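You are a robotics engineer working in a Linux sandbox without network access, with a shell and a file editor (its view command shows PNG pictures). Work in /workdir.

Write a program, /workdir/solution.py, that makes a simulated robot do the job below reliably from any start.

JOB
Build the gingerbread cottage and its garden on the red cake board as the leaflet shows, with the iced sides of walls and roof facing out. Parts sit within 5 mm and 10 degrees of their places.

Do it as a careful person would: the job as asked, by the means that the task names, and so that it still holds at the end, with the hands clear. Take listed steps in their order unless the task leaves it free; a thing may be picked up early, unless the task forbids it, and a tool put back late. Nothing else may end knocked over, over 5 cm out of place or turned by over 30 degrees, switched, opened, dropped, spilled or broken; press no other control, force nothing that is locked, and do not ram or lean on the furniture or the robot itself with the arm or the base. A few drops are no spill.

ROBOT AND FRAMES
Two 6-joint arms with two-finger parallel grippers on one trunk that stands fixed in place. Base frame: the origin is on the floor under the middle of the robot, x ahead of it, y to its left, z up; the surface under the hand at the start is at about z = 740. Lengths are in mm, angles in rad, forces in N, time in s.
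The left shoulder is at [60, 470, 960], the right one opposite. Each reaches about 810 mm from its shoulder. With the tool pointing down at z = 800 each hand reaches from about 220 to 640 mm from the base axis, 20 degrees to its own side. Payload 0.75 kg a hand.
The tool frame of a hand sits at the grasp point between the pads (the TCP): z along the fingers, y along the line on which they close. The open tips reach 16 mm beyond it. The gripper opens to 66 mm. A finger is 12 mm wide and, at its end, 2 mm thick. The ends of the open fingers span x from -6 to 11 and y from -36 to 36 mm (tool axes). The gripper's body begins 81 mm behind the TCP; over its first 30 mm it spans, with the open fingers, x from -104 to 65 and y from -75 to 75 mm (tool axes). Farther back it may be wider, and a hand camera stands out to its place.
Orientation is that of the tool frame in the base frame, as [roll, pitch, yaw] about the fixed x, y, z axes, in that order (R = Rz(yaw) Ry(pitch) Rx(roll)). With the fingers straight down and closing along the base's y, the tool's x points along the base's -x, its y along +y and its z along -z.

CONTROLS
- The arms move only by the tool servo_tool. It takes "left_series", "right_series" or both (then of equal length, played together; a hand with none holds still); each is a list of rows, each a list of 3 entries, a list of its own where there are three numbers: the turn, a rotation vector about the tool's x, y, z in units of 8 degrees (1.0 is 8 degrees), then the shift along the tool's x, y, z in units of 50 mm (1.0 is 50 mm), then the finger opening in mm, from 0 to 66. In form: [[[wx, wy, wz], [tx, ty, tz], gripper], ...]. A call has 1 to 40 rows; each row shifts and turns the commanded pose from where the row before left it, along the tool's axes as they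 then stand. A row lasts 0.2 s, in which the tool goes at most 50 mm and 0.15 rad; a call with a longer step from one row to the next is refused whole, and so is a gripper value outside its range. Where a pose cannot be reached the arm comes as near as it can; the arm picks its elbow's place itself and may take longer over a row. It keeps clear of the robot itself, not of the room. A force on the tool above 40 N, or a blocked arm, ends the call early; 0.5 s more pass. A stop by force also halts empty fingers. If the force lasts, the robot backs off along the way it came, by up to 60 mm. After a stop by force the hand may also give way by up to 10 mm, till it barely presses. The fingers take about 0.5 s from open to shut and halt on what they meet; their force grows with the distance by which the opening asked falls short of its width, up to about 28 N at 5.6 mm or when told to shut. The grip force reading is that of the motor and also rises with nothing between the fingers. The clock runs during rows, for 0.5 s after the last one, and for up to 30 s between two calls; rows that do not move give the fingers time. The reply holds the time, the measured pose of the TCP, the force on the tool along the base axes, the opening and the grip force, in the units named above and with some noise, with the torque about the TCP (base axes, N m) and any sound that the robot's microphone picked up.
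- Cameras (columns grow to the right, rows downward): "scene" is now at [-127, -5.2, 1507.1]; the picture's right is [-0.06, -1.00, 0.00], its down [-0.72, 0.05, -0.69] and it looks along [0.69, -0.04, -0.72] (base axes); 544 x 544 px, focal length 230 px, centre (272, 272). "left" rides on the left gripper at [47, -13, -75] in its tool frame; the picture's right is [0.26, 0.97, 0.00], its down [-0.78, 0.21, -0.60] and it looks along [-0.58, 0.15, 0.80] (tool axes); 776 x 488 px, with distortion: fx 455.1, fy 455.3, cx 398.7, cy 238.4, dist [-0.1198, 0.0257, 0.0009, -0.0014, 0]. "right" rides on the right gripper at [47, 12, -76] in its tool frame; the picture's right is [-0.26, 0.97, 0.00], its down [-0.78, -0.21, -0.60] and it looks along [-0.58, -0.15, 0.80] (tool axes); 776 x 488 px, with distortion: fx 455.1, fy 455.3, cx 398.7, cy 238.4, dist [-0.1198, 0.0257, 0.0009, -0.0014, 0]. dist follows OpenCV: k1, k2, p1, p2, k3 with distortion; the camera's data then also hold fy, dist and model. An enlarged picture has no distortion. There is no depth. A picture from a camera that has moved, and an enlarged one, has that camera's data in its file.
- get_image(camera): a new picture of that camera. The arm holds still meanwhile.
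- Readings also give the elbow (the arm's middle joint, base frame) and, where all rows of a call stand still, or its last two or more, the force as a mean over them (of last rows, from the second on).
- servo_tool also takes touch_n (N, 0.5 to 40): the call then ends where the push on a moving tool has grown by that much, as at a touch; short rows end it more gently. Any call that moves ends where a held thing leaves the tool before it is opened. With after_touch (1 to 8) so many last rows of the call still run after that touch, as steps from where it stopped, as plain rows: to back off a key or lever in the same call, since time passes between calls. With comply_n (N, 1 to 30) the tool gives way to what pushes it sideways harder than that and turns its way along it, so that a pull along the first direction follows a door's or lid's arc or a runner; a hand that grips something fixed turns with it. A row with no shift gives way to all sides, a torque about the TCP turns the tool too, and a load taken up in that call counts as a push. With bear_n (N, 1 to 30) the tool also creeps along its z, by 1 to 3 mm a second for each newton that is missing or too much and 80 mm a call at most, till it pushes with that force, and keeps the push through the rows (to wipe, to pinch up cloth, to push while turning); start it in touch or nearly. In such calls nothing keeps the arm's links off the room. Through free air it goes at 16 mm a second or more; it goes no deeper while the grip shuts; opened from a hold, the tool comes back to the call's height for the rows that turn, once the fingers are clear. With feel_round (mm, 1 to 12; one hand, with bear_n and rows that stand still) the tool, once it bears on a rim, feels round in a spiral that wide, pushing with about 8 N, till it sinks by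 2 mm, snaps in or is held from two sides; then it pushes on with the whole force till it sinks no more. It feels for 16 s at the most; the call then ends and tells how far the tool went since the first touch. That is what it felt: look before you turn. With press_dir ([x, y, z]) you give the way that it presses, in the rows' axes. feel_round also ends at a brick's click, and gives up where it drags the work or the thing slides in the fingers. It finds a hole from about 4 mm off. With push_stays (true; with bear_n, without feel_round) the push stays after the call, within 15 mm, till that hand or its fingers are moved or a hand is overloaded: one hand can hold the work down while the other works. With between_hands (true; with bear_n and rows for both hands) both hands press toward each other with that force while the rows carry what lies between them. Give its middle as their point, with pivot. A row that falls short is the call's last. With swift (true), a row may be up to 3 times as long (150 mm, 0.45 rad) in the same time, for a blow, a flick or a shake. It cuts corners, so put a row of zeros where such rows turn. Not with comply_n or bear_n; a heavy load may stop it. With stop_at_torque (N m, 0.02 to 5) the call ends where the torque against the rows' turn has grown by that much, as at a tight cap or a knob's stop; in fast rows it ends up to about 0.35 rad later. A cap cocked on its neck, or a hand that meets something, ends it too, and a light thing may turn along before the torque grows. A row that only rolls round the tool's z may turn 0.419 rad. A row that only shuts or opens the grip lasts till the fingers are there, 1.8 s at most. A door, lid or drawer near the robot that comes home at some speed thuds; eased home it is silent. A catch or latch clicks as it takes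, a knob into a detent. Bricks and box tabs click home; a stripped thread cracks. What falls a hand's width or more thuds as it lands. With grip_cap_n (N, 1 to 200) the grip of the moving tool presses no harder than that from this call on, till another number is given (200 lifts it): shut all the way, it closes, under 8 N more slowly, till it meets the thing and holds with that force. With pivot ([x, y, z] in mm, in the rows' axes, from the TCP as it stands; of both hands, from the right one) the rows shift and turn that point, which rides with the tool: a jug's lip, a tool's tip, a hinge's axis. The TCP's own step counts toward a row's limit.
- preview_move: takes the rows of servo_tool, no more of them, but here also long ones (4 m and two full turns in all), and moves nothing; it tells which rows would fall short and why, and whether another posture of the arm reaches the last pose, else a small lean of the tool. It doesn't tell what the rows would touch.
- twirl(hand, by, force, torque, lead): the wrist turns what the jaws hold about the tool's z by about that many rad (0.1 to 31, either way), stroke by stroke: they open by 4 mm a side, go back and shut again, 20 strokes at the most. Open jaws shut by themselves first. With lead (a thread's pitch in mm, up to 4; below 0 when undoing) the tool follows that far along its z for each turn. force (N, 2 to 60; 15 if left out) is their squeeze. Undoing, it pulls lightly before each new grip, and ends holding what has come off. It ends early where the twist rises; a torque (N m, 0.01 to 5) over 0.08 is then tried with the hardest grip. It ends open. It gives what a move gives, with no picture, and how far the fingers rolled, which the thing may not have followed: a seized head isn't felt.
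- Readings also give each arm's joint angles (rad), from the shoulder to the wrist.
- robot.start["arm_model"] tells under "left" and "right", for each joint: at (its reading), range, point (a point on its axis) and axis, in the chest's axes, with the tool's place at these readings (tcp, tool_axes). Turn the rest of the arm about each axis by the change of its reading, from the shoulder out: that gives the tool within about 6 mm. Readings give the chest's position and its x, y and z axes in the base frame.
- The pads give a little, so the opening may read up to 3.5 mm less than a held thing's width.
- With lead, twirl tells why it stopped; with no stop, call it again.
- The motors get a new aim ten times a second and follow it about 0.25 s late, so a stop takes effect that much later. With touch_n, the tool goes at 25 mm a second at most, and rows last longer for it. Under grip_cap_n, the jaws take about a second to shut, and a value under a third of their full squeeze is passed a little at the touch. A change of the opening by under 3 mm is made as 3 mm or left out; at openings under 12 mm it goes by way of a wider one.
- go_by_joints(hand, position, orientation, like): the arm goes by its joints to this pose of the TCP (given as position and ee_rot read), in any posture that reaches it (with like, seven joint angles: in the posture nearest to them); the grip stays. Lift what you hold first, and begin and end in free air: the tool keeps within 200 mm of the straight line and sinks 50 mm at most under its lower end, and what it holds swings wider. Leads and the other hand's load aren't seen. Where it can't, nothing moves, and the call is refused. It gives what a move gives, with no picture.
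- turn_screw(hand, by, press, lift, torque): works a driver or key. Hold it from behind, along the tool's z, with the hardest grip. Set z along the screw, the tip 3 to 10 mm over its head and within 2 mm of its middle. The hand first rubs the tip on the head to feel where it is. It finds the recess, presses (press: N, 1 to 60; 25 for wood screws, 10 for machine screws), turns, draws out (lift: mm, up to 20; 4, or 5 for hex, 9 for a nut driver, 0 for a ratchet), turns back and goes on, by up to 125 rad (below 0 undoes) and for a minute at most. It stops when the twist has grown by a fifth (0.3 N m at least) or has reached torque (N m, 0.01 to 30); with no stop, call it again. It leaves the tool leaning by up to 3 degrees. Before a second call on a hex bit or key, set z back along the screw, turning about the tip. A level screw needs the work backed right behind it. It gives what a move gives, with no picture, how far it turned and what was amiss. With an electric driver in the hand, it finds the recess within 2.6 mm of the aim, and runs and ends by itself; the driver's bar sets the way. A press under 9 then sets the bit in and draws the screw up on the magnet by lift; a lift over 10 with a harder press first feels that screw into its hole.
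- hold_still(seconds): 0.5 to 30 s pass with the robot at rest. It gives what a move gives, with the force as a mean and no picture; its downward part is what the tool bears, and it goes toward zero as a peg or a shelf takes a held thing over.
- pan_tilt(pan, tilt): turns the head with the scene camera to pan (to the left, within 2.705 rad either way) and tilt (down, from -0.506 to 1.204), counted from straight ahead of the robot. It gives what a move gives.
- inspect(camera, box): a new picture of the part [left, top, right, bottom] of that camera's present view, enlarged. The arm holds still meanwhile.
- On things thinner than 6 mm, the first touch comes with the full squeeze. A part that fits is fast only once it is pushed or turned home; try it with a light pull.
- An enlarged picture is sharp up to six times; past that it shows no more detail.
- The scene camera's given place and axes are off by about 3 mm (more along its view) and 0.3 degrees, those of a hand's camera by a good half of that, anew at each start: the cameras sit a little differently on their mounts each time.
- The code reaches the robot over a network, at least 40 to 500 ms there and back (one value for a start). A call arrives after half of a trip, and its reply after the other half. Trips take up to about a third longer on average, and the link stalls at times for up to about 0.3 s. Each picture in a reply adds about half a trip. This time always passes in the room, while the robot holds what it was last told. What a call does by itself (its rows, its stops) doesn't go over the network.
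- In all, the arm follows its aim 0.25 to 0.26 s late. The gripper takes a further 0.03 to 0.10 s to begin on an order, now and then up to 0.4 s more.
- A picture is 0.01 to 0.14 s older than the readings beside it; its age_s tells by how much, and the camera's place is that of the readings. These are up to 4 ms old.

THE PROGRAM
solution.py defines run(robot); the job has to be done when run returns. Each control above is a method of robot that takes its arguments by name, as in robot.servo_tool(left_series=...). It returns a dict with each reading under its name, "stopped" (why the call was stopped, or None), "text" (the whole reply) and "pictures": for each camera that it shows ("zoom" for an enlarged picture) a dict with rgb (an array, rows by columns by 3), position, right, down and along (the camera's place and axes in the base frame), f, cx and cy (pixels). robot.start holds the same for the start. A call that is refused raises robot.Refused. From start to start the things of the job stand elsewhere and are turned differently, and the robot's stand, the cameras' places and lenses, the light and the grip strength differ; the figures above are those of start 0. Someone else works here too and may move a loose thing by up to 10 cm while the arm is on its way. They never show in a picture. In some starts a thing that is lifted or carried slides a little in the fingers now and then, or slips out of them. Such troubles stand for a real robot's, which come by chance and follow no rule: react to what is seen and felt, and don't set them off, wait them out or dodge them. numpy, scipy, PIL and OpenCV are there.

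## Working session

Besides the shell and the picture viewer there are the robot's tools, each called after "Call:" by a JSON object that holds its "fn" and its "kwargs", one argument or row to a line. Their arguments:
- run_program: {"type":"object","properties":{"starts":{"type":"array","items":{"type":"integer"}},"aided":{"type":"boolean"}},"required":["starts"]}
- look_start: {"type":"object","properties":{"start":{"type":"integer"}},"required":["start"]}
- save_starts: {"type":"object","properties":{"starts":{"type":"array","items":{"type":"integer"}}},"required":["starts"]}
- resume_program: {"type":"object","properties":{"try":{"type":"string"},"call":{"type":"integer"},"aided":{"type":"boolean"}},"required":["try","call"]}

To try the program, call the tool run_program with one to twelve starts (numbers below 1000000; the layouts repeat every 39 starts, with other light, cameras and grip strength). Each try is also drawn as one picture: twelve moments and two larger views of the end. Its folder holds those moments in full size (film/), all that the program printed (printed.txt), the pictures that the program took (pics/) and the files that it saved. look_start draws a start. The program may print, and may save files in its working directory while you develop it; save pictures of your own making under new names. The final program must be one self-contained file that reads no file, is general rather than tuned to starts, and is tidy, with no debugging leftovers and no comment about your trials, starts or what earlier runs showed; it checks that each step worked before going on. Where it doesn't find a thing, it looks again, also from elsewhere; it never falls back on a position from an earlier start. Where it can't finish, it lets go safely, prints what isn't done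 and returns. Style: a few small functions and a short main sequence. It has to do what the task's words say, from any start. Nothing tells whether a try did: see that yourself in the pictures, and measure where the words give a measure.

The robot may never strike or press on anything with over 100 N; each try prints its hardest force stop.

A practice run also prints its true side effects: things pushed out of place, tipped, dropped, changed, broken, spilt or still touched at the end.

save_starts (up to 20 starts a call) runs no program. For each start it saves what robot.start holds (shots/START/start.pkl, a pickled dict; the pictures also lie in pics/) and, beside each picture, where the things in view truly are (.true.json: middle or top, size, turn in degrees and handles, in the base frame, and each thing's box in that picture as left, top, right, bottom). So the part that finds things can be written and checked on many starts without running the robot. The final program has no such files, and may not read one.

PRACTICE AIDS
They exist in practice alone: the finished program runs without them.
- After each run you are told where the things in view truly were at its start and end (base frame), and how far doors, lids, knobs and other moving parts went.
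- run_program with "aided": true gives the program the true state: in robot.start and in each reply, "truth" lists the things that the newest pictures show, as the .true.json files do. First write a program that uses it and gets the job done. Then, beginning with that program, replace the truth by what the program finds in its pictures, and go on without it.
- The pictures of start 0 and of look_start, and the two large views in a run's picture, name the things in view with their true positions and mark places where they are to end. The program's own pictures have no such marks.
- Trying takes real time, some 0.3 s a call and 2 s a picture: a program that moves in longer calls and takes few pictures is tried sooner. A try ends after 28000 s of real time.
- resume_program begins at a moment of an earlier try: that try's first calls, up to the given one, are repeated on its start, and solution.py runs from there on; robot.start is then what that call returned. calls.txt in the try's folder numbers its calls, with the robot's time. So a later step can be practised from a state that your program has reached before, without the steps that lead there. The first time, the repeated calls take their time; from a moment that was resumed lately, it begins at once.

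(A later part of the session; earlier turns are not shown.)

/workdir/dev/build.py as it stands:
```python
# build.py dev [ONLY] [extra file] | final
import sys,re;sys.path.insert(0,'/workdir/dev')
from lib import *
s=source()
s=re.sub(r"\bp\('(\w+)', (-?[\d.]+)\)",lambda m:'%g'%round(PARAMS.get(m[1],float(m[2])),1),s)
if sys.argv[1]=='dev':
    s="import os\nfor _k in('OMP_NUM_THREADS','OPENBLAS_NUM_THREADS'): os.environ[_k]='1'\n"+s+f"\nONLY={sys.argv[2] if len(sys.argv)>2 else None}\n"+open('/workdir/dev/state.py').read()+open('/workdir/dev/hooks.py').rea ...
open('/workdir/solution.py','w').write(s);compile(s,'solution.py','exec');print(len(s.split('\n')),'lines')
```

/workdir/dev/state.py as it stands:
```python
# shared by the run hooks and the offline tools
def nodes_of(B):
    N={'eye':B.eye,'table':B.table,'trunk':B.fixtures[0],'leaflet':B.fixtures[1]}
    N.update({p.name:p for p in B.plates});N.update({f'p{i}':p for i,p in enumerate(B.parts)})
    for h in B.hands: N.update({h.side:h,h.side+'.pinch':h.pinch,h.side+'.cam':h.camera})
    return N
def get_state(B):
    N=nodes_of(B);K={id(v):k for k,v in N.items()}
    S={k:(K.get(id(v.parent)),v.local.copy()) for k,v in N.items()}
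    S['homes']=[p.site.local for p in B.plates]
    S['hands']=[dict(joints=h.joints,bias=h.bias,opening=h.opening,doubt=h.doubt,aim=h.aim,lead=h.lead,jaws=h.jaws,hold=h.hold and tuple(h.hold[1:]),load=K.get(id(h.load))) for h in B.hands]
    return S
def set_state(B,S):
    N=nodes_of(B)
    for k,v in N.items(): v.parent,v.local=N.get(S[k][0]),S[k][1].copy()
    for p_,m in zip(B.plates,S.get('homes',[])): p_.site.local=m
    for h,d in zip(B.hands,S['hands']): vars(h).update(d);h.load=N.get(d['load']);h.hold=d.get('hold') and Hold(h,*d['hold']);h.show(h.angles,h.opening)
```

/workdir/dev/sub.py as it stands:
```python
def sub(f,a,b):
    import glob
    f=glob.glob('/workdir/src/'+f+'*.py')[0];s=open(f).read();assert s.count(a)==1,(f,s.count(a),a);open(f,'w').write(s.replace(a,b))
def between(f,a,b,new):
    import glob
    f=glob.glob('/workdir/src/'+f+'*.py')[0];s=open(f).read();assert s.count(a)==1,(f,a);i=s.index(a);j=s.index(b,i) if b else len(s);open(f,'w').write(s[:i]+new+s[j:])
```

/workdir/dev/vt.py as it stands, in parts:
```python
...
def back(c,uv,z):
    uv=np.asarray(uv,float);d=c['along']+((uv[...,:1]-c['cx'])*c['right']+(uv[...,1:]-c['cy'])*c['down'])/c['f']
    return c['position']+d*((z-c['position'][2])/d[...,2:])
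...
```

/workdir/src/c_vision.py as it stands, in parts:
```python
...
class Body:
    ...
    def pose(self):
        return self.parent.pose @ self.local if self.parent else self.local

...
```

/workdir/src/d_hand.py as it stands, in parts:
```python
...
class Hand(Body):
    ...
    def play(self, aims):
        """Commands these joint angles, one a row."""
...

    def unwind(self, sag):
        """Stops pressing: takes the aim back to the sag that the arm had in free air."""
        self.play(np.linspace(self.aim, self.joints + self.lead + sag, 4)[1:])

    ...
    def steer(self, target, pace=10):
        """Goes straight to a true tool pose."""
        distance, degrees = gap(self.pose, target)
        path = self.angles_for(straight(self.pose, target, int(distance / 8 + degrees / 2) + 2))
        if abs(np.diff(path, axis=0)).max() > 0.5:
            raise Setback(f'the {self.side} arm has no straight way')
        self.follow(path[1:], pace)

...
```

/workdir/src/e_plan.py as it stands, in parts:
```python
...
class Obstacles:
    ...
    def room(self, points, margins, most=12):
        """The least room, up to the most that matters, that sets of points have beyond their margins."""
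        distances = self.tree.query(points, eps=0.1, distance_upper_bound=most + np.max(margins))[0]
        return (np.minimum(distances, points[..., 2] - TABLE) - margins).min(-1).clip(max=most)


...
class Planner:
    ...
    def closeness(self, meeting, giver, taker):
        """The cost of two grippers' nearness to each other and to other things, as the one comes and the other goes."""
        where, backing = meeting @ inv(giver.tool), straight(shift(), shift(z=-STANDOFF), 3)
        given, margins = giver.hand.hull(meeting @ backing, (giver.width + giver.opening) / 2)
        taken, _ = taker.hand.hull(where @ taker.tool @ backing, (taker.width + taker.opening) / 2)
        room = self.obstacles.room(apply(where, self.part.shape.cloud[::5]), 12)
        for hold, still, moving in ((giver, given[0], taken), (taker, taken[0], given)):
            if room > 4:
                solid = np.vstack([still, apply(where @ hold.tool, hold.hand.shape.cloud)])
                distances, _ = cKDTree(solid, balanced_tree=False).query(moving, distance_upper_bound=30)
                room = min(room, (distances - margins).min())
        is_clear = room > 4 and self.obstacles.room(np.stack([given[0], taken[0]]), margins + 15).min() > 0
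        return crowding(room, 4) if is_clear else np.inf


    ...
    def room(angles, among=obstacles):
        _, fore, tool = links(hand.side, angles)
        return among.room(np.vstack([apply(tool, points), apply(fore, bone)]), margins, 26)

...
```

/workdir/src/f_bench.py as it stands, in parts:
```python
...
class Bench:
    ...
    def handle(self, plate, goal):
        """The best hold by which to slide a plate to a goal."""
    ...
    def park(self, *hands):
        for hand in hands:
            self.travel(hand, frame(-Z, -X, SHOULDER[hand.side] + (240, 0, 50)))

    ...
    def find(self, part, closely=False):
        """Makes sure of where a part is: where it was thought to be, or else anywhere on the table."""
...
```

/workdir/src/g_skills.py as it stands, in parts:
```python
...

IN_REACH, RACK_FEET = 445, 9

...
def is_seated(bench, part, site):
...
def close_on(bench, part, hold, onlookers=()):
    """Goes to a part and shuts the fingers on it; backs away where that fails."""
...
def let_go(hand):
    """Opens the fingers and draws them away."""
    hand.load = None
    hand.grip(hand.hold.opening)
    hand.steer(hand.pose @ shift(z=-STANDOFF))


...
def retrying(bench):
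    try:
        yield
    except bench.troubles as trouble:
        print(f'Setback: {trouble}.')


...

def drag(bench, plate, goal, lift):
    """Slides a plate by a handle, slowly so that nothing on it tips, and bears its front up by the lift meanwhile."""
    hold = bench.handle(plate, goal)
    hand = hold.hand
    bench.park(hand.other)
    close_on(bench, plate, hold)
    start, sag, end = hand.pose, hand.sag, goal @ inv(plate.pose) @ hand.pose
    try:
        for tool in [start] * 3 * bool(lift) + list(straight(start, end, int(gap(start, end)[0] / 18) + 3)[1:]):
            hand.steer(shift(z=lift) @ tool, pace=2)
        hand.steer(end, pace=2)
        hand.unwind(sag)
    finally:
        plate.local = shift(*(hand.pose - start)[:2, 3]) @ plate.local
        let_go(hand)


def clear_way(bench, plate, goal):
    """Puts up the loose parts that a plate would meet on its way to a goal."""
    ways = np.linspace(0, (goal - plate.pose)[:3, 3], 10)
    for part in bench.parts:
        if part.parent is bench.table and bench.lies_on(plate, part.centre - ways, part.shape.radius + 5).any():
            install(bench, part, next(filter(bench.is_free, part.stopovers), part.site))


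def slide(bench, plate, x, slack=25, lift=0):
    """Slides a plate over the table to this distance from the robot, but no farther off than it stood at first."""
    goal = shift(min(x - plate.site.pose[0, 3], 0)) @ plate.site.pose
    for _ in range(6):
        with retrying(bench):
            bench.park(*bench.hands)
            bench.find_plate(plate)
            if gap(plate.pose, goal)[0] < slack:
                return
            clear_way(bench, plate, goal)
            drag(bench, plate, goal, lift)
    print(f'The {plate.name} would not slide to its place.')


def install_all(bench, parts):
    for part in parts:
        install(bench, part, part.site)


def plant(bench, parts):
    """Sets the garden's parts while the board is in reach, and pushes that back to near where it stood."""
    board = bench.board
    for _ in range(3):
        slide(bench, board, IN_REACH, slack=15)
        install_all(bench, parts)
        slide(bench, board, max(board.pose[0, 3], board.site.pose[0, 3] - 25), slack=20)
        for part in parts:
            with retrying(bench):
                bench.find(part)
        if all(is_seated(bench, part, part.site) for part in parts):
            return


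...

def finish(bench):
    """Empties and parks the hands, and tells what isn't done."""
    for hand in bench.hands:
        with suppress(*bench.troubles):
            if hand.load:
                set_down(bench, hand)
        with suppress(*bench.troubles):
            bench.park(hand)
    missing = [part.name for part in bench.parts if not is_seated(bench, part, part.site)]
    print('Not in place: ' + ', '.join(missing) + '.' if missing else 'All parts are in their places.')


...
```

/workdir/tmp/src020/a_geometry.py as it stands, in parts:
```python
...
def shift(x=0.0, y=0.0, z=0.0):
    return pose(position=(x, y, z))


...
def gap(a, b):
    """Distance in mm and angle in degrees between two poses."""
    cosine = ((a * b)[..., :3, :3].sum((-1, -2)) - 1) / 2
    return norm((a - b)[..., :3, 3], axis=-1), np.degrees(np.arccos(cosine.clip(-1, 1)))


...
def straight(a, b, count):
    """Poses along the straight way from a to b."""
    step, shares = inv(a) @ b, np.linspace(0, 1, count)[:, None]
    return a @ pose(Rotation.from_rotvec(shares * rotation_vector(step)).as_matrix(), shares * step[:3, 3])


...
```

```bash
cd /workdir; cat > tmp/ed.py <<'EOF'
import sys;sys.path.insert(0,'dev')
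from sub import *
sub('e',"is_clear = room > 4 and self.obstacles.room(np.stack([given[0], taken[0]]), margins + 15).min() > 0","is_clear = room > 4 and self.obstacles.room(np.vstack([given, taken]), margins + 13).min() > 0")
sub('g',"IN_REACH, RACK_FEET = 445, 9","""IN_REACH = 445
Gait = namedtuple('Gait', 'stride pace lift')
DRAWING, CARRYING, CREEPING = Gait(18, 5, -1.5), Gait(22, 5, 9), Gait(150, 2, 0)""")
between('g',"def drag(","def clear_way",'''def drag(bench, plate, goal, gait):
    """Slides a plate by a handle in strides, and bears its front up or down by the gait's lift meanwhile."""
    hold = bench.handle(plate, goal)
    hand = hold.hand
    bench.park(hand.other)
    close_on(bench, plate, hold)
    start, sag, end = hand.pose, hand.sag, goal @ inv(plate.pose) @ hand.pose
    try:
        for tool in [start, start, *straight(start, end, int(gap(start, end)[0] / gait.stride) + 2)]:
            hand.steer(shift(z=gait.lift) @ tool, gait.pace)
        hand.steer(end, gait.pace)
        hand.unwind(sag, rows=10)
    finally:
        plate.local = shift(*(hand.pose - start)[:2, 3]) @ plate.local
        let_go(hand)


''')
sub('d','''    def unwind(self, sag):
        """Stops pressing: takes the aim back to the sag that the arm had in free air."""
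        self.play(np.linspace(self.aim, self.joints + self.lead + sag, 4)[1:])''','''    def unwind(self, sag, rows=3):
        """Stops pressing: takes the aim back to the sag that the arm had in free air."""
        self.play(np.linspace(self.aim, self.joints + self.lead + sag, rows + 1)[1:])''')
sub('g',"def slide(bench, plate, x, slack=25, lift=0):","def slide(bench, plate, x, gait, slack=20):")
sub('g',"drag(bench, plate, goal, lift)","drag(bench, plate, goal, gait)")
between('g',"def plant(","def finish",'''def all_stand(bench, parts):
    for part in parts:
        with retrying(bench):
            bench.find(part)
    return all(is_seated(bench, part, part.site) for part in parts)


def plant(bench, parts, pushes=4):
    """Sets the garden's parts with the board in reach, and eases that back. Where one tips on the way, it begins anew."""
    board = bench.board
    slide(bench, board, IN_REACH, DRAWING, slack=15)
    install_all(bench, parts)
    if not pushes:
        return print('The board stays drawn near, since the garden tips when it is pushed back.')
    slide(bench, board, max(board.pose[0, 3], board.site.pose[0, 3] - 25), CREEPING)
    if not all_stand(bench, parts):
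        plant(bench, parts, pushes - 1)


def build(bench):
    """Follows the leaflet. The board is drawn by its front rings, so their gumdrops come when it is back."""
    parts = bench.parts
    all_stand(bench, parts)
    slide(bench, bench.board, IN_REACH, DRAWING, slack=15)
    install_all(bench, parts[:2])
    slide(bench, bench.rack, IN_REACH, DRAWING)
    install_all(bench, parts[2:8])
    slide(bench, bench.rack, np.inf, CARRYING)
    plant(bench, parts[8:-2])
    install_all(bench, parts[-2:])
    with retrying(bench):
        bench.park(*bench.hands)
    install_all(bench, [part for part in parts if not any(part in other.site.bearers for other in parts)])


''')
EOF
python tmp/ed.py; grep -n "def follow" -A20 src/d_hand.py | head -24; cd dev; timeout 570 python pt.py "[9,21,11,13]" "(445,445,None)"
```

```text
127:    def follow(self, path, pace):
128-        """Goes along true joint angles at pace mm a row. Each joint's aim leads it by the play of its friction."""
129-        aims = [self.aim]
130-        for step in np.diff([self.angles, *path], axis=0):
131-            reach = norm((apply(tool_pose(self.side, aims[-1]), -HAND * Z) - SHOULDER[self.side])[:2])
132-            lead = np.array([4.2, max(0.026 * reach, 8), 5.8, 2, 1, 5]) / 1000
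133-            lead = (self.lead * (step != 0) + 10 * step).clip(-lead, lead)
134-            aims.append(aims[-1] + step + lead - self.lead)
135-            self.lead = lead
136-        poses = tool_pose(self.side, np.array(aims))
137-        distances, degrees = gap(poses[:-1], poses[1:])
138-        progress = np.cumsum([0, *np.maximum(distances, 6 * degrees) / pace])
139-        self.doubt = max(self.doubt, min(self.doubt + progress[-1] * pace / 250, 1))
140-        count = int(progress[-1] + min(progress[-1], 3)) + 1
141-        speeds = np.minimum(np.minimum(np.arange(count) + 1, count - np.arange(count)), 3)
142-        rows = np.cumsum([*speeds, 0]) / speeds.sum() * progress[-1]
143-        self.play(np.column_stack([np.interp(rows, progress, joint) for joint in np.transpose(aims)]))
144-
145-    def steer(self, target, pace=10):
146-        """Goes straight to a true tool pose."""
147-        distance, degrees = gap(self.pose, target)
9 [435.  65.] side:l0.4 side:l0.6 door:l1.0 wind:l1.4 door:l2.9 roof:l4.3 roof:l4.2 chim:l0.1 tree:r>4.6 tree:r>5.0 tree:r1.2 loll:r2.4 loll:r0.5 fenc:r1.6 fenc:r1.2 purp:r0.8 49s
21 [435.  65.] side:l0.4 side:l0.6 door:l1.0 wind:l1.3 door:l2.9 roof:l4.3 roof:l4.2 chim:l0.1 tree:r>4.8 tree:r>4.7 tree:r1.2 loll:r2.1 loll:r1.9 fenc:r1.6 fenc:r1.2 purp:rS92:0.4 67s
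11 [ 435. -135.] side:r0.8 side:l>5.4 door:l1.4 wind:l>6.1 door:lS0:1.2 roof:r4.3 roof:l>5.4 chim:l1.3 tree:r>4.8 tree:r2.7 tree:r1.2 loll:rS81:2.4 loll:r0.6 fenc:r1.2 fenc:r1.2 purp:r0.7 96s
13 [435. -85.] side:r1.1 side:l>5.2 door:l1.0 wind:l>9.3 door:lS0:1.2 roof:r4.5 roof:l4.2 chim:l0.3 tree:r>5.0 tree:r3.5 tree:r1.2 loll:r0.7 loll:r1.0 fenc:r1.2 fenc:r1.2 purp:r0.6 59s
```

```bash
cd /workdir; python dev/build.py dev "[8,11,13,15,17]" && (time timeout 560 python dev/fake.py 25) 2>&1 | tail -6; grep -E "=====|SETBACK|drag|Trace|Error|plate board" tmp/fake/dev.log | cut -c1-120| head -40
```

```text
2085 lines
The board stays drawn near, since the garden tips when it is pushed back.
Not in place: side wall, side wall, door gable, window gable, door, roof panel, roof panel, chimney, tree, tree, lollipop, fence, purple gumdrop, yellow gumdrop.

real	3m1.160s
user	2m56.572s
sys	0m2.293s
[4 7s] plate board at [ 535. -135.] off home [ 535. -135.  752.    0.    0.    0.]
[58 101s] plate board at [ 535. -135.] off home [-0.  0.  0. -0.  0. -0.]
[58 101s] drag board
[85 150s] plate board at [ 444.8 -135.1] off home [-90.2  -0.1  -0.    0.    0.    0. ]
[86 150s] drag rack
[99 168s] SETBACK drag the fingers missed the rack
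[101 172s] drag rack
[113 189s] SETBACK drag the fingers missed the rack
[115 194s] drag rack
[127 210s] SETBACK drag the fingers missed the rack
[129 215s] drag rack
[141 232s] SETBACK drag the fingers missed the rack
[143 236s] drag rack
[155 253s] SETBACK drag the fingers missed the rack
[157 258s] drag rack
[169 275s] SETBACK drag the fingers missed the rack
[172 279s] plate board at [ 444.8 -135.1] off home [-90.2  -0.1  -0.   -0.    0.    0. ]
[214 323s] ===== 8 tree 43s [-0.1 -0.  -1.1 -0.   0.1  0.1]
[259 372s] ===== 11 lollipop 50s [ 0.2 -0.1 -1.   0.1 -0.2  0.7]
[300 421s] ===== 13 fence 49s [ 0.2 -0.2 -1.1  0.1  0.3  0. ]
[341 460s] ===== 15 purple gumdrop 39s [ 0.1  0.1 -0.9  0.3 -0.1 -0.7]
[344 469s] plate board at [ 444.8 -135.1] off home [-90.2  -0.1  -0.   -0.    0.    0. ]
[344 469s] drag board
[366 513s] plate board at [ 510.1 -135. ] off home [-25.  -0.  -0.  -0.  -0.   0.]
[376 513s] plate board at [ 510.1 -135. ] off home [-25.  -0.  -0.  -0.  -0.   0.]
[376 513s] drag board
[400 556s] plate board at [ 444.8 -134.9] off home [-90.2   0.1  -0.    0.    0.    0. ]
[405 556s] plate board at [ 444.8 -134.9] off home [-90.2   0.1  -0.    0.    0.    0. ]
[405 556s] drag board
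[426 600s] plate board at [ 510.  -134.9] off home [-25.    0.1  -0.    0.    0.    0. ]
[436 600s] plate board at [ 510.  -134.9] off home [-25.    0.1  -0.   -0.    0.    0. ]
[436 600s] drag board
[460 643s] plate board at [ 444.8 -135.1] off home [-90.3  -0.2  -0.   -0.    0.    0. ]
[465 643s] plate board at [ 444.8 -135.1] off home [-90.3  -0.2  -0.   -0.    0.    0. ]
[465 643s] drag board
[486 686s] plate board at [ 510.1 -135.1] off home [-24.9  -0.1  -0.   -0.   -0.    0. ]
[496 686s] plate board at [ 510.1 -135.1] off home [-24.9  -0.1  -0.   -0.   -0.    0. ]
[496 686s] drag board
[520 729s] plate board at [ 445. -135.] off home [-90.   -0.   -0.1  -0.   -0.    0. ]
[525 729s] plate board at [ 445. -135.] off home [-90.   -0.   -0.1  -0.    0.    0. ]
```

```bash
cd /workdir; python dev/build.py dev None; rm -rf tmp/src022; cp -r src tmp/src022; (for i in 1 2 3 4 5 6; do sleep 120; uptime; done > tmp/load.txt &)
```

```text
2085 lines
```

Call:
{"fn": "run_program", "kwargs": {
  "starts": [53,40,47,71,49,65,72,60,45,75,77,73],
  "aided": true
}}

```text
start 53: the program ran to its end; ended at 3896 s after 2099 calls; force stops 0; side effects: none; picture: runs/022_start53/film.png
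truly, at the start (base frame, mm): gingerbread side wall middle [452.0, 240.0, 785.0], turned -91.0 degrees; gingerbread side wall middle [506.0, 238.0, 785.0], turned -91.0 degrees; gingerbread door gable middle [668.0, 235.0, 807.0], turned -91.0 degrees; gingerbread window gable middle [722.0, 233.0, 807.0], turned -91.0 degrees; sugar door middle [479.0, 349.0, 773.0], turned -1.0 degrees; gingerbread roof panel middle [560.0, 237.0, 798.0], turned -91.0 degrees; gingerbread roof panel middle [614.0, 236.0, 798.0], turned -91.0 degrees; gingerbread chimney middle [554.0, 347.0, 771.0], turned -91.0 degrees; tree cookie middle [630.0, -266.0, 788.0], turned -94.0 degrees; tree cookie middle [625.0, -341.0, 788.0], turned -94.0 degrees; tree cookie middle [620.0, -416.0, 788.0], turned -94.0 degrees; lollipop middle [496.0, -219.0, 757.0], turned 46.0 degrees; lollipop middle [466.0, -455.0, 753.0], turned 97.0 degrees; gingerbread fence middle [498.0, -282.0, 770.0], turned -94.0 degrees; gingerbread fence middle [492.0, -382.0, 770.0], turned -94.0 degrees; gumdrop middle [595.0, -257.0, 762.0], turned -175.0 degrees
truly, at the end (base frame, mm): gingerbread side wall middle [589.0, 23.0, 785.0], turned -178.0 degrees; gingerbread side wall middle [592.0, -67.0, 785.0], turned 2.0 degrees; gingerbread door gable middle [546.0, -23.0, 807.0], turned -88.0 degrees; gingerbread window gable middle [635.0, -22.0, 807.0], turned 92.0 degrees; sugar door middle [523.0, -44.0, 773.0], turned -178.0 degrees; gingerbread roof panel middle [590.0, 15.0, 834.0], turned -179.0 degrees; gingerbread roof panel middle [593.0, -60.0, 834.0], turned 1.0 degrees; gingerbread chimney middle [590.0, -23.0, 875.0], turned 91.0 degrees; tree cookie middle [635.0, -129.0, 788.0],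 turned -88.0 degrees; tree cookie middle [557.0, 85.0, 788.0], turned -88.0 degrees; tree cookie middle [627.0, 87.0, 788.0], turned -88.0 degrees; lollipop middle [502.0, -121.0, 783.0], turned -38.0 degrees; gingerbread fence middle [446.0, -124.0, 770.0], turned -88.0 degrees; gingerbread fence middle [440.0, 69.0, 770.0], turned 93.0 degrees; gumdrop middle [483.0, 4.0, 762.0], turned -156.0 degrees; gumdrop middle [485.0, -56.0, 762.0], turned -129.0 degrees
Setback: the lollipop is not to be found.
Setback: stopped in row 7 (right hand): the held thing left the tool; the commanded pose is now the measured one.
All parts are in their places.

start 40: the program ran to its end; ended at 4122 s after 1767 calls; force stops 1, the hardest at 40 N; side effects: cottage lolly on the floor; cottage front broken; cottage roof broken; cottage lolly broken; picture: runs/022_start40/film.png
truly, at the start (base frame, mm): gingerbread side wall middle [396.0, 198.0, 785.0], turned -96.0 degrees; gingerbread side wall middle [450.0, 192.0, 785.0], turned -96.0 degrees; gingerbread door gable middle [611.0, 174.0, 807.0], turned -96.0 degrees; gingerbread window gable middle [665.0, 168.0, 807.0], turned -96.0 degrees; sugar door middle [433.0, 305.0, 773.0], turned -6.0 degrees; gingerbread roof panel middle [504.0, 186.0, 798.0], turned -96.0 degrees; gingerbread roof panel middle [557.0, 180.0, 798.0], turned -96.0 degrees; gingerbread chimney middle [508.0, 296.0, 771.0], turned -96.0 degrees; tree cookie middle [595.0, -300.0, 788.0], turned -90.0 degrees; tree cookie middle [595.0, -375.0, 788.0], turned -90.0 degrees; tree cookie middle [595.0, -450.0, 788.0], turned -90.0 degrees; lollipop middle [478.0, -243.0, 748.0], turned -54.0 degrees; lollipop middle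 [372.0, -416.0, 754.0], turned -135.0 degrees; gingerbread fence middle [465.0, -325.0, 770.0], turned -90.0 degrees; gingerbread fence middle [465.0, -425.0, 770.0], turned -90.0 degrees; gumdrop middle [561.0, -299.0, 762.0], turned 107.0 degrees
truly, at the end (base frame, mm): gingerbread side wall middle [490.0, -36.0, 785.0], turned -179.0 degrees; gingerbread side wall middle [492.0, -127.0, 785.0], turned 1.0 degrees; gingerbread door gable middle [445.0, -83.0, 807.0], turned -90.0 degrees; gingerbread window gable middle [536.0, -80.0, 807.0], turned 92.0 degrees; sugar door middle [422.0, -101.0, 773.0], turned 0.0 degrees; gingerbread roof panel middle [492.0, -44.0, 834.0], turned -179.0 degrees; gingerbread roof panel middle [423.0, -255.0, 760.0], turned -29.0 degrees; gingerbread chimney middle [412.0, 297.0, 770.0], turned -97.0 degrees; tree cookie middle [595.0, -300.0, 788.0], turned -90.0 degrees; tree cookie middle [599.0, -375.0, 788.0], turned -90.0 degrees; tree cookie middle [595.0, -450.0, 788.0], turned -90.0 degrees; lollipop middle [372.0, -416.0, 754.0], turned -135.0 degrees; gingerbread fence middle [466.0, -324.0, 770.0], turned -91.0 degrees; gingerbread fence middle [465.0, -425.0, 770.0], turned -90.0 degrees; gumdrop middle [506.0, -459.0, 762.0], turned -32.0 degrees; sweets rack middle [525.0, -375.0, 754.0], turned -90.0 degrees
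Setback: the lollipop has caught on its way in.
Setback: the lollipop is not to be found.
Setback: the lollipop is not to be found.
Setback: no way to bring the lollipop to its place.
Setback: the lollipop has caught on its way in.
Setback: the lollipop is not to be found.
Setback: the lollipop is not to be found.
Setback: the lollipop is not to be found.
Setback: the lollipop has caught on its way in.
Setback: the lollipop is not to be found.
Setback: the lollipop is not to be found.
Setback: the lollipop could not be set in its place.
Setback: the side wall is not to be found.
Setback: the side wall is not to be found.
Setback: the side wall is not to be found.
Setback: the side wall is not where it was thought to be.
Setback: the roof panel has caught on its way in.
Setback: the roof panel is not to be found.
Setback: the roof panel is not where it was thought to be.
Setback: the fingers missed the roof panel.
Setback: the roof panel is not where it was thought to be.
Setback: the fingers missed the roof panel.
Setback: the roof panel is not where it was thought to be.
Setback: the roof panel is not to be found.
Setback: stopped in row 4 (right hand): the force on the tool passed its limit at 40 N (the readings are from after the stop); the commanded pose is now the measured one.
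Setback: the fingers missed the roof panel.
Setback: the fingers missed the roof panel.
Stopped: the roof panel could not be set in its place.
Not in place: roof panel, chimney, tree, tree, tree, lollipop, lollipop, fence, fence, purple gumdrop, purple gumdrop, yellow gumdrop, yellow gumdrop.

start 47: the program ran to its end; ended at 2871 s after 1449 calls; force stops 0; side effects: none; picture: runs/022_start47/film.png
truly, at the start (base frame, mm): gingerbread side wall middle [395.0, 280.0, 785.0], turned -82.0 degrees; gingerbread side wall middle [448.0, 287.0, 785.0], turned -82.0 degrees; gingerbread door gable middle [609.0, 308.0, 807.0], turned -82.0 degrees; gingerbread window gable middle [663.0, 316.0, 807.0], turned -82.0 degrees; sugar door middle [405.0, 392.0, 773.0], turned 8.0 degrees; gingerbread roof panel middle [502.0, 294.0, 798.0], turned -82.0 degrees; gingerbread roof panel middle [555.0, 301.0, 798.0], turned -82.0 degrees; gingerbread chimney middle [479.0, 402.0, 771.0], turned -82.0 degrees; tree cookie middle [595.0, -193.0, 788.0], turned -88.0 degrees; tree cookie middle [597.0, -268.0, 788.0], turned -88.0 degrees; tree cookie middle [599.0, -343.0, 788.0], turned -88.0 degrees; lollipop middle [565.0, -232.0, 759.0], turned -179.0 degrees; lollipop middle [413.0, -303.0, 760.0], turned 70.0 degrees; gingerbread fence middle [466.0, -221.0, 770.0], turned -88.0 degrees; gingerbread fence middle [469.0, -321.0, 770.0], turned -88.0 degrees; gumdrop middle [400.0, -198.0, 762.0], turned -88.0 degrees
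truly, at the end (base frame, mm): gingerbread side wall middle [544.0, 46.0, 785.0], turned 178.0 degrees; gingerbread side wall middle [540.0, -44.0, 785.0], turned -2.0 degrees; gingerbread door gable middle [498.0, 3.0, 807.0], turned -92.0 degrees; gingerbread window gable middle [587.0, 0.0, 807.0], turned 88.0 degrees; sugar door middle [473.0, -16.0, 773.0], turned 178.0 degrees; gingerbread roof panel middle [544.0, 39.0, 834.0], turned 178.0 degrees; gingerbread roof panel middle [539.0, -37.0, 834.0], turned -2.0 degrees; gingerbread chimney middle [541.0, 0.0, 875.0], turned 88.0 degrees; tree cookie middle [577.0, -109.0, 788.0], turned -92.0 degrees; tree cookie middle [516.0, 111.0, 788.0], turned -92.0 degrees; tree cookie middle [586.0, 107.0, 788.0], turned -92.0 degrees; lollipop middle [448.0, -89.0, 783.0], turned 129.0 degrees; lollipop middle [453.0, 99.0, 783.0], turned 137.0 degrees; gingerbread fence middle [390.0, -89.0, 770.0], turned 87.0 degrees; gingerbread fence middle [398.0, 104.0, 770.0], turned 88.0 degrees; gumdrop middle [437.0, 36.0, 762.0], turned -50.0 degrees
Setback: the right arm fell short.
Setback: the right arm fell short.
Setback: the yellow gumdrop is not where it was thought to be.
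All parts are in their places.

start 71: the program ran to its end; ended at 2673 s after 1598 calls; force stops 0; side effects: cottage lolly broken; picture: runs/022_start71/film.png
truly, at the start (base frame, mm): gingerbread side wall middle [390.0, 280.0, 785.0], turned -90.0 degrees; gingerbread side wall middle [444.0, 280.0, 785.0], turned -90.0 degrees; gingerbread door gable middle [606.0, 280.0, 807.0], turned -90.0 degrees; gingerbread window gable middle [660.0, 280.0, 807.0], turned -90.0 degrees; sugar door middle [415.0, 390.0, 773.0], turned 0.0 degrees; gingerbread roof panel middle [498.0, 280.0, 798.0], turned -90.0 degrees; gingerbread roof panel middle [552.0, 280.0, 798.0], turned -90.0 degrees; gingerbread chimney middle [490.0, 390.0, 771.0], turned -90.0 degrees; tree cookie middle [586.0, -196.0, 788.0], turned -85.0 degrees; tree cookie middle [593.0, -271.0, 788.0], turned -85.0 degrees; tree cookie middle [599.0, -345.0, 788.0], turned -85.0 degrees; lollipop middle [484.0, -193.0, 759.0], turned -13.0 degrees; lollipop middle [541.0, -294.0, 759.0], turned 91.0 degrees; gingerbread fence middle [459.0, -232.0, 770.0], turned -85.0 degrees; gingerbread fence middle [468.0, -332.0, 770.0], turned -85.0 degrees; gumdrop middle [555.0, -191.0, 762.0], turned -92.0 degrees
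truly, at the end (base frame, mm): gingerbread side wall middle [494.0, 55.0, 785.0], turned 180.0 degrees; gingerbread side wall middle [494.0, -35.0, 785.0], turned -1.0 degrees; gingerbread door gable middle [449.0, 10.0, 807.0], turned -91.0 degrees; gingerbread window gable middle [539.0, 9.0, 807.0], turned 90.0 degrees; sugar door middle [425.0, -7.0, 773.0], turned 179.0 degrees; gingerbread roof panel middle [493.0, 47.0, 834.0], turned 179.0 degrees; gingerbread roof panel middle [495.0, -28.0, 834.0], turned -1.0 degrees; gingerbread chimney middle [494.0, 9.0, 875.0], turned 89.0 degrees; tree cookie middle [533.0, -98.0, 788.0], turned -91.0 degrees; tree cookie middle [466.0, 119.0, 788.0], turned -91.0 degrees; tree cookie middle [536.0, 118.0, 788.0], turned -91.0 degrees; lollipop middle [409.0, -289.0, 759.0], turned 83.0 degrees; lollipop middle [403.0, 107.0, 783.0], turned -178.0 degrees; gingerbread fence middle [459.0, -232.0, 770.0], turned -85.0 degrees; gingerbread fence middle [468.0, -332.0, 770.0], turned -85.0 degrees; gumdrop middle [535.0, -372.0, 762.0], turned -124.0 degrees
Setback: the lollipop has caught on its way in.
Setback: the fingers missed the lollipop.
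Setback: the fingers missed the lollipop.
Setback: the fingers missed the lollipop.
Setback: the fingers missed the lollipop.
Setback: the fingers missed the lollipop.
Setback: the fingers missed the lollipop.
Setback: the fingers missed the lollipop.
Setback: the fingers missed the lollipop.
Setback: the fingers missed the lollipop.
Setback: the fingers missed the lollipop.
Setback: the fingers missed the lollipop.
Stopped: the lollipop could not be set in its place.
Not in place: lollipop, fence, fence, purple gumdrop, purple gumdrop, yellow gumdrop, yellow gumdrop.

start 49: the program ran to its end; ended at 2811 s after 1697 calls; force stops 0; side effects: none; picture: runs/022_start49/film.png
truly, at the start (base frame, mm): gingerbread side wall middle [442.0, 338.0, 785.0], turned -93.0 degrees; gingerbread side wall middle [496.0, 335.0, 785.0], turned -93.0 degrees; gingerbread door gable middle [658.0, 326.0, 807.0], turned -93.0 degrees; gingerbread window gable middle [712.0, 323.0, 807.0], turned -93.0 degrees; sugar door middle [473.0, 446.0, 773.0], turned -3.0 degrees; gingerbread roof panel middle [550.0, 332.0, 798.0], turned -93.0 degrees; gingerbread roof panel middle [604.0, 329.0, 798.0], turned -93.0 degrees; gingerbread chimney middle [548.0, 442.0, 771.0], turned -93.0 degrees; tree cookie middle [638.0, -165.0, 788.0], turned -95.0 degrees; tree cookie middle [632.0, -239.0, 788.0], turned -95.0 degrees; tree cookie middle [626.0, -314.0, 788.0], turned -95.0 degrees; lollipop middle [572.0, -115.0, 754.0], turned -53.0 degrees; lollipop middle [597.0, -270.0, 759.0], turned -82.0 degrees; gingerbread fence middle [507.0, -179.0, 770.0], turned -95.0 degrees; gingerbread fence middle [499.0, -279.0, 770.0], turned -95.0 degrees;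 biscuit rack middle [578.0, 355.0, 756.0], turned -93.0 degrees
truly, at the end (base frame, mm): gingerbread side wall middle [623.0, 121.0, 785.0], turned 177.0 degrees; gingerbread side wall middle [618.0, 31.0, 785.0], turned -3.0 degrees; gingerbread door gable middle [576.0, 78.0, 807.0], turned -93.0 degrees; gingerbread window gable middle [665.0, 73.0, 807.0], turned 87.0 degrees; sugar door middle [552.0, 61.0, 773.0], turned 178.0 degrees; gingerbread roof panel middle [624.0, 114.0, 834.0], turned 177.0 degrees; gingerbread roof panel middle [618.0, 38.0, 834.0], turned -3.0 degrees; gingerbread chimney middle [620.0, 76.0, 875.0], turned 87.0 degrees; tree cookie middle [654.0, -34.0, 788.0], turned -93.0 degrees; tree cookie middle [597.0, 187.0, 788.0], turned -93.0 degrees; tree cookie middle [667.0, 182.0, 788.0], turned -93.0 degrees; lollipop middle [524.0, -13.0, 783.0], turned 87.0 degrees; lollipop middle [536.0, 176.0, 783.0], turned 141.0 degrees; gingerbread fence middle [468.0, -11.0, 770.0], turned -93.0 degrees; gingerbread fence middle [478.0, 182.0, 770.0], turned -93.0 degrees; gumdrop middle [515.0, 113.0, 762.0], turned 73.0 degrees
Setback: too far for the right arm.
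Setback: the right arm fell short.
Setback: the right arm fell short.
Setback: too far for the right arm.
Setback: the right arm fell short.
All parts are in their places.

start 65: the program ran to its end; ended at 2352 s after 1623 calls; force stops 0; side effects: none; picture: runs/022_start65/film.png
truly, at the start (base frame, mm): gingerbread side wall middle [399.0, 285.0, 785.0], turned -90.0 degrees; gingerbread side wall middle [453.0, 285.0, 785.0], turned -90.0 degrees; gingerbread door gable middle [615.0, 285.0, 807.0], turned -90.0 degrees; gingerbread window gable middle [669.0, 285.0, 807.0], turned -90.0 degrees; sugar door middle [424.0, 395.0, 773.0], turned 0.0 degrees; gingerbread roof panel middle [507.0, 285.0, 798.0], turned -90.0 degrees; gingerbread roof panel middle [561.0, 285.0, 798.0], turned -90.0 degrees; gingerbread chimney middle [499.0, 395.0, 771.0], turned -90.0 degrees; tree cookie middle [584.0, -195.0, 788.0], turned -82.0 degrees; tree cookie middle [594.0, -269.0, 788.0], turned -82.0 degrees; tree cookie middle [605.0, -344.0, 788.0], turned -82.0 degrees; lollipop middle [527.0, -189.0, 759.0], turned 154.0 degrees; lollipop middle [659.0, -361.0, 758.0], turned 169.0 degrees; gingerbread fence middle [459.0, -238.0, 770.0], turned -82.0 degrees; gingerbread fence middle [473.0, -337.0, 770.0], turned -82.0 degrees; gumdrop middle [405.0, -163.0, 749.0], turned 4.0 degrees
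truly, at the end (base frame, mm): gingerbread side wall middle [549.0, 50.0, 785.0], turned 178.0 degrees; gingerbread side wall middle [545.0, -41.0, 785.0], turned -2.0 degrees; gingerbread door gable middle [503.0, 6.0, 807.0], turned -92.0 degrees; gingerbread window gable middle [592.0, 3.0, 807.0], turned 88.0 degrees; sugar door middle [478.0, -12.0, 773.0], turned 178.0 degrees; gingerbread roof panel middle [547.0, 42.0, 834.0], turned 178.0 degrees; gingerbread roof panel middle [545.0, -33.0, 835.0], turned -2.0 degrees; gingerbread chimney middle [545.0, 4.0, 875.0], turned 88.0 degrees; tree cookie middle [582.0, -106.0, 788.0], turned -92.0 degrees; tree cookie middle [521.0, 114.0, 788.0], turned -92.0 degrees; tree cookie middle [591.0, 111.0, 788.0], turned -92.0 degrees; lollipop middle [453.0, -87.0, 783.0], turned -152.0 degrees; gingerbread fence middle [395.0, -86.0, 770.0], turned 87.0 degrees; gingerbread fence middle [403.0, 108.0, 770.0], turned -92.0 degrees; gumdrop middle [441.0, 39.0, 762.0], turned -35.0 degrees; gumdrop middle [440.0, -21.0, 762.0], turned -17.0 degrees
Setback: the lollipop has caught on its way in.
All parts are in their places.

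start 72: the program ran to its end; ended at 3013 s after 1744 calls; force stops 0; side effects: none; picture: runs/022_start72/film.png
truly, at the start (base frame, mm): gingerbread side wall middle [340.0, 180.0, 785.0], turned -90.0 degrees; gingerbread side wall middle [394.0, 180.0, 785.0], turned -90.0 degrees; gingerbread door gable middle [556.0, 180.0, 807.0], turned -90.0 degrees; gingerbread window gable middle [610.0, 180.0, 807.0], turned -90.0 degrees; sugar door middle [365.0, 290.0, 773.0], turned 0.0 degrees; gingerbread roof panel middle [448.0, 180.0, 798.0], turned -90.0 degrees; gingerbread roof panel middle [502.0, 180.0, 798.0], turned -90.0 degrees; gingerbread chimney middle [419.0, 291.0, 771.0], turned -172.0 degrees; tree cookie middle [545.0, -300.0, 788.0], turned -90.0 degrees; tree cookie middle [545.0, -375.0, 788.0], turned -90.0 degrees; tree cookie middle [545.0, -450.0, 788.0], turned -90.0 degrees; lollipop middle [518.0, -301.0, 759.0], turned -163.0 degrees; lollipop middle [412.0, -477.0, 759.0], turned -89.0 degrees; gingerbread fence middle [415.0, -325.0, 770.0], turned -90.0 degrees; gingerbread fence middle [415.0, -425.0, 770.0], turned -90.0 degrees; gumdrop middle [331.0, -263.0, 762.0], turned -136.0 degrees
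truly, at the end (base frame, mm): gingerbread side wall middle [500.0, -37.0, 785.0], turned 179.0 degrees; gingerbread side wall middle [499.0, -127.0, 785.0], turned -1.0 degrees; gingerbread door gable middle [455.0, -81.0, 807.0], turned -90.0 degrees; gingerbread window gable middle [544.0, -83.0, 807.0], turned 90.0 degrees; sugar door middle [432.0, -100.0, 773.0], turned -1.0 degrees; gingerbread roof panel middle [501.0, -44.0, 834.0], turned 178.0 degrees; gingerbread roof panel middle [500.0, -120.0, 834.0], turned -2.0 degrees; gingerbread chimney middle [501.0, -82.0, 875.0], turned 88.0 degrees; tree cookie middle [539.0, -191.0, 788.0], turned -91.0 degrees; tree cookie middle [471.0, 26.0, 788.0], turned 89.0 degrees; tree cookie middle [541.0, 25.0, 788.0], turned -91.0 degrees; lollipop middle [409.0, -176.0, 783.0], turned 66.0 degrees; gingerbread fence middle [351.0, -177.0, 770.0], turned 89.0 degrees; gingerbread fence middle [354.0, 16.0, 770.0], turned -90.0 degrees; gumdrop middle [393.0, -52.0, 762.0], turned -40.0 degrees; gumdrop middle [393.0, -111.0, 762.0], turned 177.0 degrees
Setback: the purple gumdrop is not to be found.
All parts are in their places.

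start 60: the program ran to its end; ended at 1353 s after 729 calls; force stops 0; side effects: none; picture: runs/022_start60/film.png
truly, at the start (base frame, mm): gingerbread side wall middle [294.0, 338.0, 785.0], turned -94.0 degrees; gingerbread side wall middle [348.0, 334.0, 785.0], turned -94.0 degrees; gingerbread door gable middle [509.0, 324.0, 807.0], turned -94.0 degrees; gingerbread window gable middle [563.0, 321.0, 807.0], turned -94.0 degrees; sugar door middle [326.0, 446.0, 773.0], turned -4.0 degrees; gingerbread roof panel middle [402.0, 331.0, 798.0], turned -94.0 degrees; gingerbread roof panel middle [455.0, 327.0, 798.0], turned -94.0 degrees; gingerbread chimney middle [379.0, 447.0, 771.0], turned 176.0 degrees; tree cookie middle [495.0, -150.0, 788.0], turned -90.0 degrees; tree cookie middle [495.0, -225.0, 788.0], turned -90.0 degrees; tree cookie middle [495.0, -300.0, 788.0], turned -90.0 degrees; lollipop middle [452.0, -164.0, 759.0], turned 31.0 degrees; lollipop middle [528.0, -214.0, 759.0], turned 155.0 degrees; gingerbread fence middle [365.0, -175.0, 770.0], turned -90.0 degrees; gingerbread fence middle [365.0, -275.0, 770.0], turned -90.0 degrees; gumdrop middle [260.0, -88.0, 749.0], turned -131.0 degrees
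truly, at the end (base frame, mm): gingerbread side wall middle [481.0, 110.0, 785.0], turned -180.0 degrees; gingerbread side wall middle [481.0, 20.0, 785.0], turned 0.0 degrees; gingerbread door gable middle [437.0, 65.0, 807.0], turned -90.0 degrees; gingerbread window gable middle [525.0, 65.0, 807.0], turned 90.0 degrees; sugar door middle [412.0, 46.0, 773.0], turned -180.0 degrees; gingerbread roof panel middle [480.0, 103.0, 834.0], turned -180.0 degrees; gingerbread roof panel middle [481.0, 27.0, 834.0], turned 0.0 degrees; gingerbread chimney middle [380.0, 442.0, 771.0], turned 169.0 degrees; tree cookie middle [495.0, -150.0, 788.0], turned -90.0 degrees; tree cookie middle [495.0, -225.0, 788.0], turned -90.0 degrees; tree cookie middle [495.0, -300.0, 788.0], turned -90.0 degrees; lollipop middle [452.0, -164.0, 759.0], turned 31.0 degrees; lollipop middle [528.0, -214.0, 759.0], turned 155.0 degrees; gingerbread fence middle [365.0, -175.0, 770.0], turned -90.0 degrees; gingerbread fence middle [365.0, -275.0, 770.0], turned -90.0 degrees; gumdrop middle [260.0, -88.0, 749.0], turned -131.0 degrees
Setback: the fingers missed the chimney.
Setback: the fingers missed the chimney.
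Setback: the fingers missed the chimney.
Setback: the fingers missed the chimney.
Setback: the fingers missed the chimney.
Setback: the fingers missed the chimney.
Setback: the fingers missed the chimney.
Setback: the fingers missed the chimney.
Setback: the fingers missed the chimney.
Setback: the fingers missed the chimney.
Setback: the fingers missed the chimney.
Stopped: the chimney could not be set in its place.
Not in place: chimney, tree, tree, tree, lollipop, lollipop, fence, fence, purple gumdrop, purple gumdrop, yellow gumdrop, yellow gumdrop.

start 45: the program ran to its end; ended at 2945 s after 1517 calls; force stops 0; side effects: none; picture: runs/022_start45/film.png
truly, at the start (base frame, mm): gingerbread side wall middle [340.0, 130.0, 785.0], turned -90.0 degrees; gingerbread side wall middle [394.0, 130.0, 785.0], turned -90.0 degrees; gingerbread door gable middle [556.0, 130.0, 807.0], turned -90.0 degrees; gingerbread window gable middle [610.0, 130.0, 807.0], turned -90.0 degrees; sugar door middle [365.0, 240.0, 773.0], turned 0.0 degrees; gingerbread roof panel middle [448.0, 130.0, 798.0], turned -90.0 degrees; gingerbread roof panel middle [502.0, 130.0, 798.0], turned -90.0 degrees; gingerbread chimney middle [440.0, 240.0, 771.0], turned -90.0 degrees; tree cookie middle [519.0, -341.0, 788.0], turned -87.0 degrees; tree cookie middle [523.0, -416.0, 788.0], turned -87.0 degrees; tree cookie middle [526.0, -491.0, 788.0], turned -87.0 degrees; lollipop middle [466.0, -374.0, 759.0], turned -49.0 degrees; lollipop middle [583.0, -451.0, 759.0], turned 22.0 degrees; gingerbread fence middle [390.0, -372.0, 770.0], turned -87.0 degrees; gingerbread fence middle [395.0, -472.0, 770.0], turned -87.0 degrees; gumdrop middle [448.0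, -320.0, 762.0], turned 2.0 degrees
truly, at the end (base frame, mm): gingerbread side wall middle [500.0, -84.0, 785.0], turned 180.0 degrees; gingerbread side wall middle [500.0, -173.0, 785.0], turned 0.0 degrees; gingerbread door gable middle [455.0, -129.0, 807.0], turned -90.0 degrees; gingerbread window gable middle [545.0, -129.0, 807.0], turned 91.0 degrees; sugar door middle [431.0, -147.0, 773.0], turned 0.0 degrees; gingerbread roof panel middle [501.0, -91.0, 834.0], turned -180.0 degrees; gingerbread roof panel middle [501.0, -167.0, 834.0], turned 0.0 degrees; gingerbread chimney middle [502.0, -128.0, 875.0], turned 90.0 degrees; tree cookie middle [539.0, -237.0, 788.0], turned -91.0 degrees; tree cookie middle [469.0, -21.0, 788.0], turned -90.0 degrees; tree cookie middle [539.0, -21.0, 788.0], turned -91.0 degrees; lollipop middle [407.0, -34.0, 783.0], turned 119.0 degrees; lollipop middle [409.0, -222.0, 783.0], turned 68.0 degrees; gingerbread fence middle [352.0, -226.0, 770.0], turned 90.0 degrees; gingerbread fence middle [351.0, -32.0, 770.0], turned 90.0 degrees; gumdrop middle [392.0, -158.0, 762.0], turned 40.0 degrees
All parts are in their places.

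start 75: the program ran to its end; ended at 2381 s after 1447 calls; force stops 0; side effects: none; picture: runs/022_start75/film.png
truly, at the start (base frame, mm): gingerbread side wall middle [294.0, 127.0, 785.0], turned -87.0 degrees; gingerbread side wall middle [348.0, 129.0, 785.0], turned -87.0 degrees; gingerbread door gable middle [510.0, 137.0, 807.0], turned -87.0 degrees; gingerbread window gable middle [564.0, 139.0, 807.0], turned -87.0 degrees; sugar door middle [314.0, 238.0, 773.0], turned 3.0 degrees; gingerbread roof panel middle [402.0, 132.0, 798.0], turned -87.0 degrees; gingerbread roof panel middle [456.0, 134.0, 798.0], turned -87.0 degrees; gingerbread chimney middle [389.0, 241.0, 771.0], turned -87.0 degrees; tree cookie middle [495.0, -350.0, 788.0], turned -90.0 degrees; tree cookie middle [495.0, -425.0, 788.0], turned -90.0 degrees; tree cookie middle [495.0, -500.0, 788.0], turned -90.0 degrees; lollipop middle [394.0, -313.0, 757.0], turned -31.0 degrees; lollipop middle [555.0, -411.0, 759.0], turned 120.0 degrees; gingerbread fence middle [365.0, -375.0, 770.0], turned -90.0 degrees; gingerbread fence middle [365.0, -475.0, 770.0], turned -90.0 degrees; gumdrop middle [351.0, -323.0, 762.0], turned -158.0 degrees
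truly, at the end (base frame, mm): gingerbread side wall middle [480.0, -90.0, 785.0], turned 180.0 degrees; gingerbread side wall middle [480.0, -180.0, 785.0], turned 0.0 degrees; gingerbread door gable middle [436.0, -135.0, 807.0], turned -90.0 degrees; gingerbread window gable middle [524.0, -136.0, 807.0], turned 90.0 degrees; sugar door middle [411.0, -154.0, 773.0], turned 0.0 degrees; gingerbread roof panel middle [481.0, -98.0, 834.0], turned 180.0 degrees; gingerbread roof panel middle [482.0, -173.0, 834.0], turned 0.0 degrees; gingerbread chimney middle [482.0, -135.0, 875.0], turned -90.0 degrees; tree cookie middle [521.0, -243.0, 788.0], turned -90.0 degrees; tree cookie middle [451.0, -27.0, 788.0], turned -90.0 degrees; tree cookie middle [521.0, -28.0, 788.0], turned -90.0 degrees; lollipop middle [388.0, -40.0, 783.0], turned 135.0 degrees; lollipop middle [389.0, -230.0, 783.0], turned -139.0 degrees; gingerbread fence middle [333.0, -232.0, 770.0], turned -91.0 degrees; gingerbread fence middle [333.0, -38.0, 770.0], turned -90.0 degrees; gumdrop middle [373.0, -104.0, 762.0], turned 44.0 degrees
Setback: the chimney has caught on its way in.
Setback: the right arm fell short.
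Setback: the purple gumdrop is not where it was thought to be.
All parts are in their places.

start 77: the program ran to its end; ended at 1931 s after 1355 calls; force stops 0; side effects: none; picture: runs/022_start77/film.png
truly, at the start (base frame, mm): gingerbread side wall middle [290.0, 330.0, 785.0], turned -90.0 degrees; gingerbread side wall middle [344.0, 330.0, 785.0], turned -90.0 degrees; gingerbread door gable middle [506.0, 330.0, 807.0], turned -90.0 degrees; gingerbread window gable middle [560.0, 330.0, 807.0], turned -90.0 degrees; sugar door middle [315.0, 440.0, 773.0], turned 0.0 degrees; gingerbread roof panel middle [398.0, 330.0, 798.0], turned -90.0 degrees; gingerbread roof panel middle [452.0, 330.0, 798.0], turned -90.0 degrees; gingerbread chimney middle [390.0, 440.0, 771.0], turned -90.0 degrees; tree cookie middle [472.0, -150.0, 788.0], turned -92.0 degrees; tree cookie middle [469.0, -225.0, 788.0], turned -92.0 degrees; tree cookie middle [467.0, -300.0, 788.0], turned -92.0 degrees; lollipop middle [399.0, -92.0, 747.0], turned -66.0 degrees; lollipop middle [402.0, -295.0, 759.0], turned 66.0 degrees; gingerbread fence middle [341.0, -170.0, 770.0], turned -92.0 degrees; gingerbread fence middle [338.0, -270.0, 770.0], turned -92.0 degrees; gumdrop middle [382.0, -159.0, 762.0], turned -69.0 degrees
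truly, at the end (base frame, mm): gingerbread side wall middle [481.0, 109.0, 785.0], turned 180.0 degrees; gingerbread side wall middle [482.0, 18.0, 785.0], turned 0.0 degrees; gingerbread door gable middle [436.0, 64.0, 807.0], turned -90.0 degrees; gingerbread window gable middle [527.0, 63.0, 807.0], turned 90.0 degrees; sugar door middle [412.0, 44.0, 773.0], turned -180.0 degrees; gingerbread roof panel middle [482.0, 101.0, 834.0], turned 180.0 degrees; gingerbread roof panel middle [483.0, 25.0, 834.0], turned 0.0 degrees; gingerbread chimney middle [483.0, 64.0, 875.0], turned 90.0 degrees; tree cookie middle [522.0, -44.0, 788.0], turned -90.0 degrees; tree cookie middle [451.0, 172.0, 788.0], turned -91.0 degrees; tree cookie middle [521.0, 171.0, 788.0], turned -90.0 degrees; lollipop middle [389.0, 158.0, 783.0], turned -18.0 degrees; lollipop middle [390.0, -32.0, 783.0], turned -165.0 degrees; gingerbread fence middle [334.0, -33.0, 770.0], turned 90.0 degrees; gingerbread fence middle [333.0, 160.0, 770.0], turned 91.0 degrees; gumdrop middle [374.0, 34.0, 762.0], turned 154.0 degrees
Setback: the fingers missed the purple gumdrop.
All parts are in their places.

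start 73: the program ran to its end; ended at 3085 s after 1737 calls; force stops 0; side effects: none; picture: runs/022_start73/film.png
truly, at the start (base frame, mm): gingerbread side wall middle [441.0, 166.0, 785.0], turned -87.0 degrees; gingerbread side wall middle [495.0, 169.0, 785.0], turned -87.0 degrees; gingerbread door gable middle [657.0, 178.0, 807.0], turned -87.0 degrees; gingerbread window gable middle [711.0, 181.0, 807.0], turned -87.0 degrees; gingerbread roof panel middle [549.0, 172.0, 798.0], turned -87.0 degrees; gingerbread roof panel middle [603.0, 175.0, 798.0], turned -87.0 degrees; gingerbread chimney middle [535.0, 282.0, 771.0], turned -87.0 degrees; tree cookie middle [645.0, -300.0, 788.0], turned -90.0 degrees; tree cookie middle [645.0, -375.0, 788.0], turned -90.0 degrees; tree cookie middle [645.0, -450.0, 788.0], turned -90.0 degrees; lollipop middle [595.0, -254.0, 753.0], turned -123.0 degrees; lollipop middle [494.0, -494.0, 754.0], turned -131.0 degrees; gingerbread fence middle [515.0, -325.0, 770.0], turned -90.0 degrees; gingerbread fence middle [515.0, -425.0, 770.0], turned -90.0 degrees; gumdrop middle [431.0, -209.0, 749.0], turned -64.0 degrees; gumdrop middle [696.0, -375.0, 762.0], turned 18.0 degrees
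truly, at the end (base frame, mm): gingerbread side wall middle [601.0, -24.0, 785.0], turned -178.0 degrees; gingerbread side wall middle [604.0, -115.0, 785.0], turned 2.0 degrees; gingerbread door gable middle [557.0, -71.0, 807.0], turned -88.0 degrees; gingerbread window gable middle [646.0, -67.0, 807.0], turned 92.0 degrees; sugar door middle [535.0, -91.0, 773.0], turned 2.0 degrees; gingerbread roof panel middle [601.0, -31.0, 834.0], turned -178.0 degrees; gingerbread roof panel middle [604.0, -107.0, 834.0], turned 2.0 degrees; gingerbread chimney middle [602.0, -69.0, 875.0], turned -88.0 degrees; tree cookie middle [647.0, -176.0, 788.0], turned -88.0 degrees; tree cookie middle [568.0, 38.0, 788.0], turned -88.0 degrees; tree cookie middle [638.0, 41.0, 788.0], turned -88.0 degrees; lollipop middle [515.0, -168.0, 783.0], turned -35.0 degrees; gingerbread fence middle [459.0, -172.0, 770.0], turned 92.0 degrees; gingerbread fence middle [451.0, 21.0, 770.0], turned -88.0 degrees; gumdrop middle [495.0, -44.0, 762.0], turned -146.0 degrees; gumdrop middle [496.0, -104.0, 762.0], turned -46.0 degrees
Setback: the lollipop has caught on its way in.
All parts are in their places.
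```

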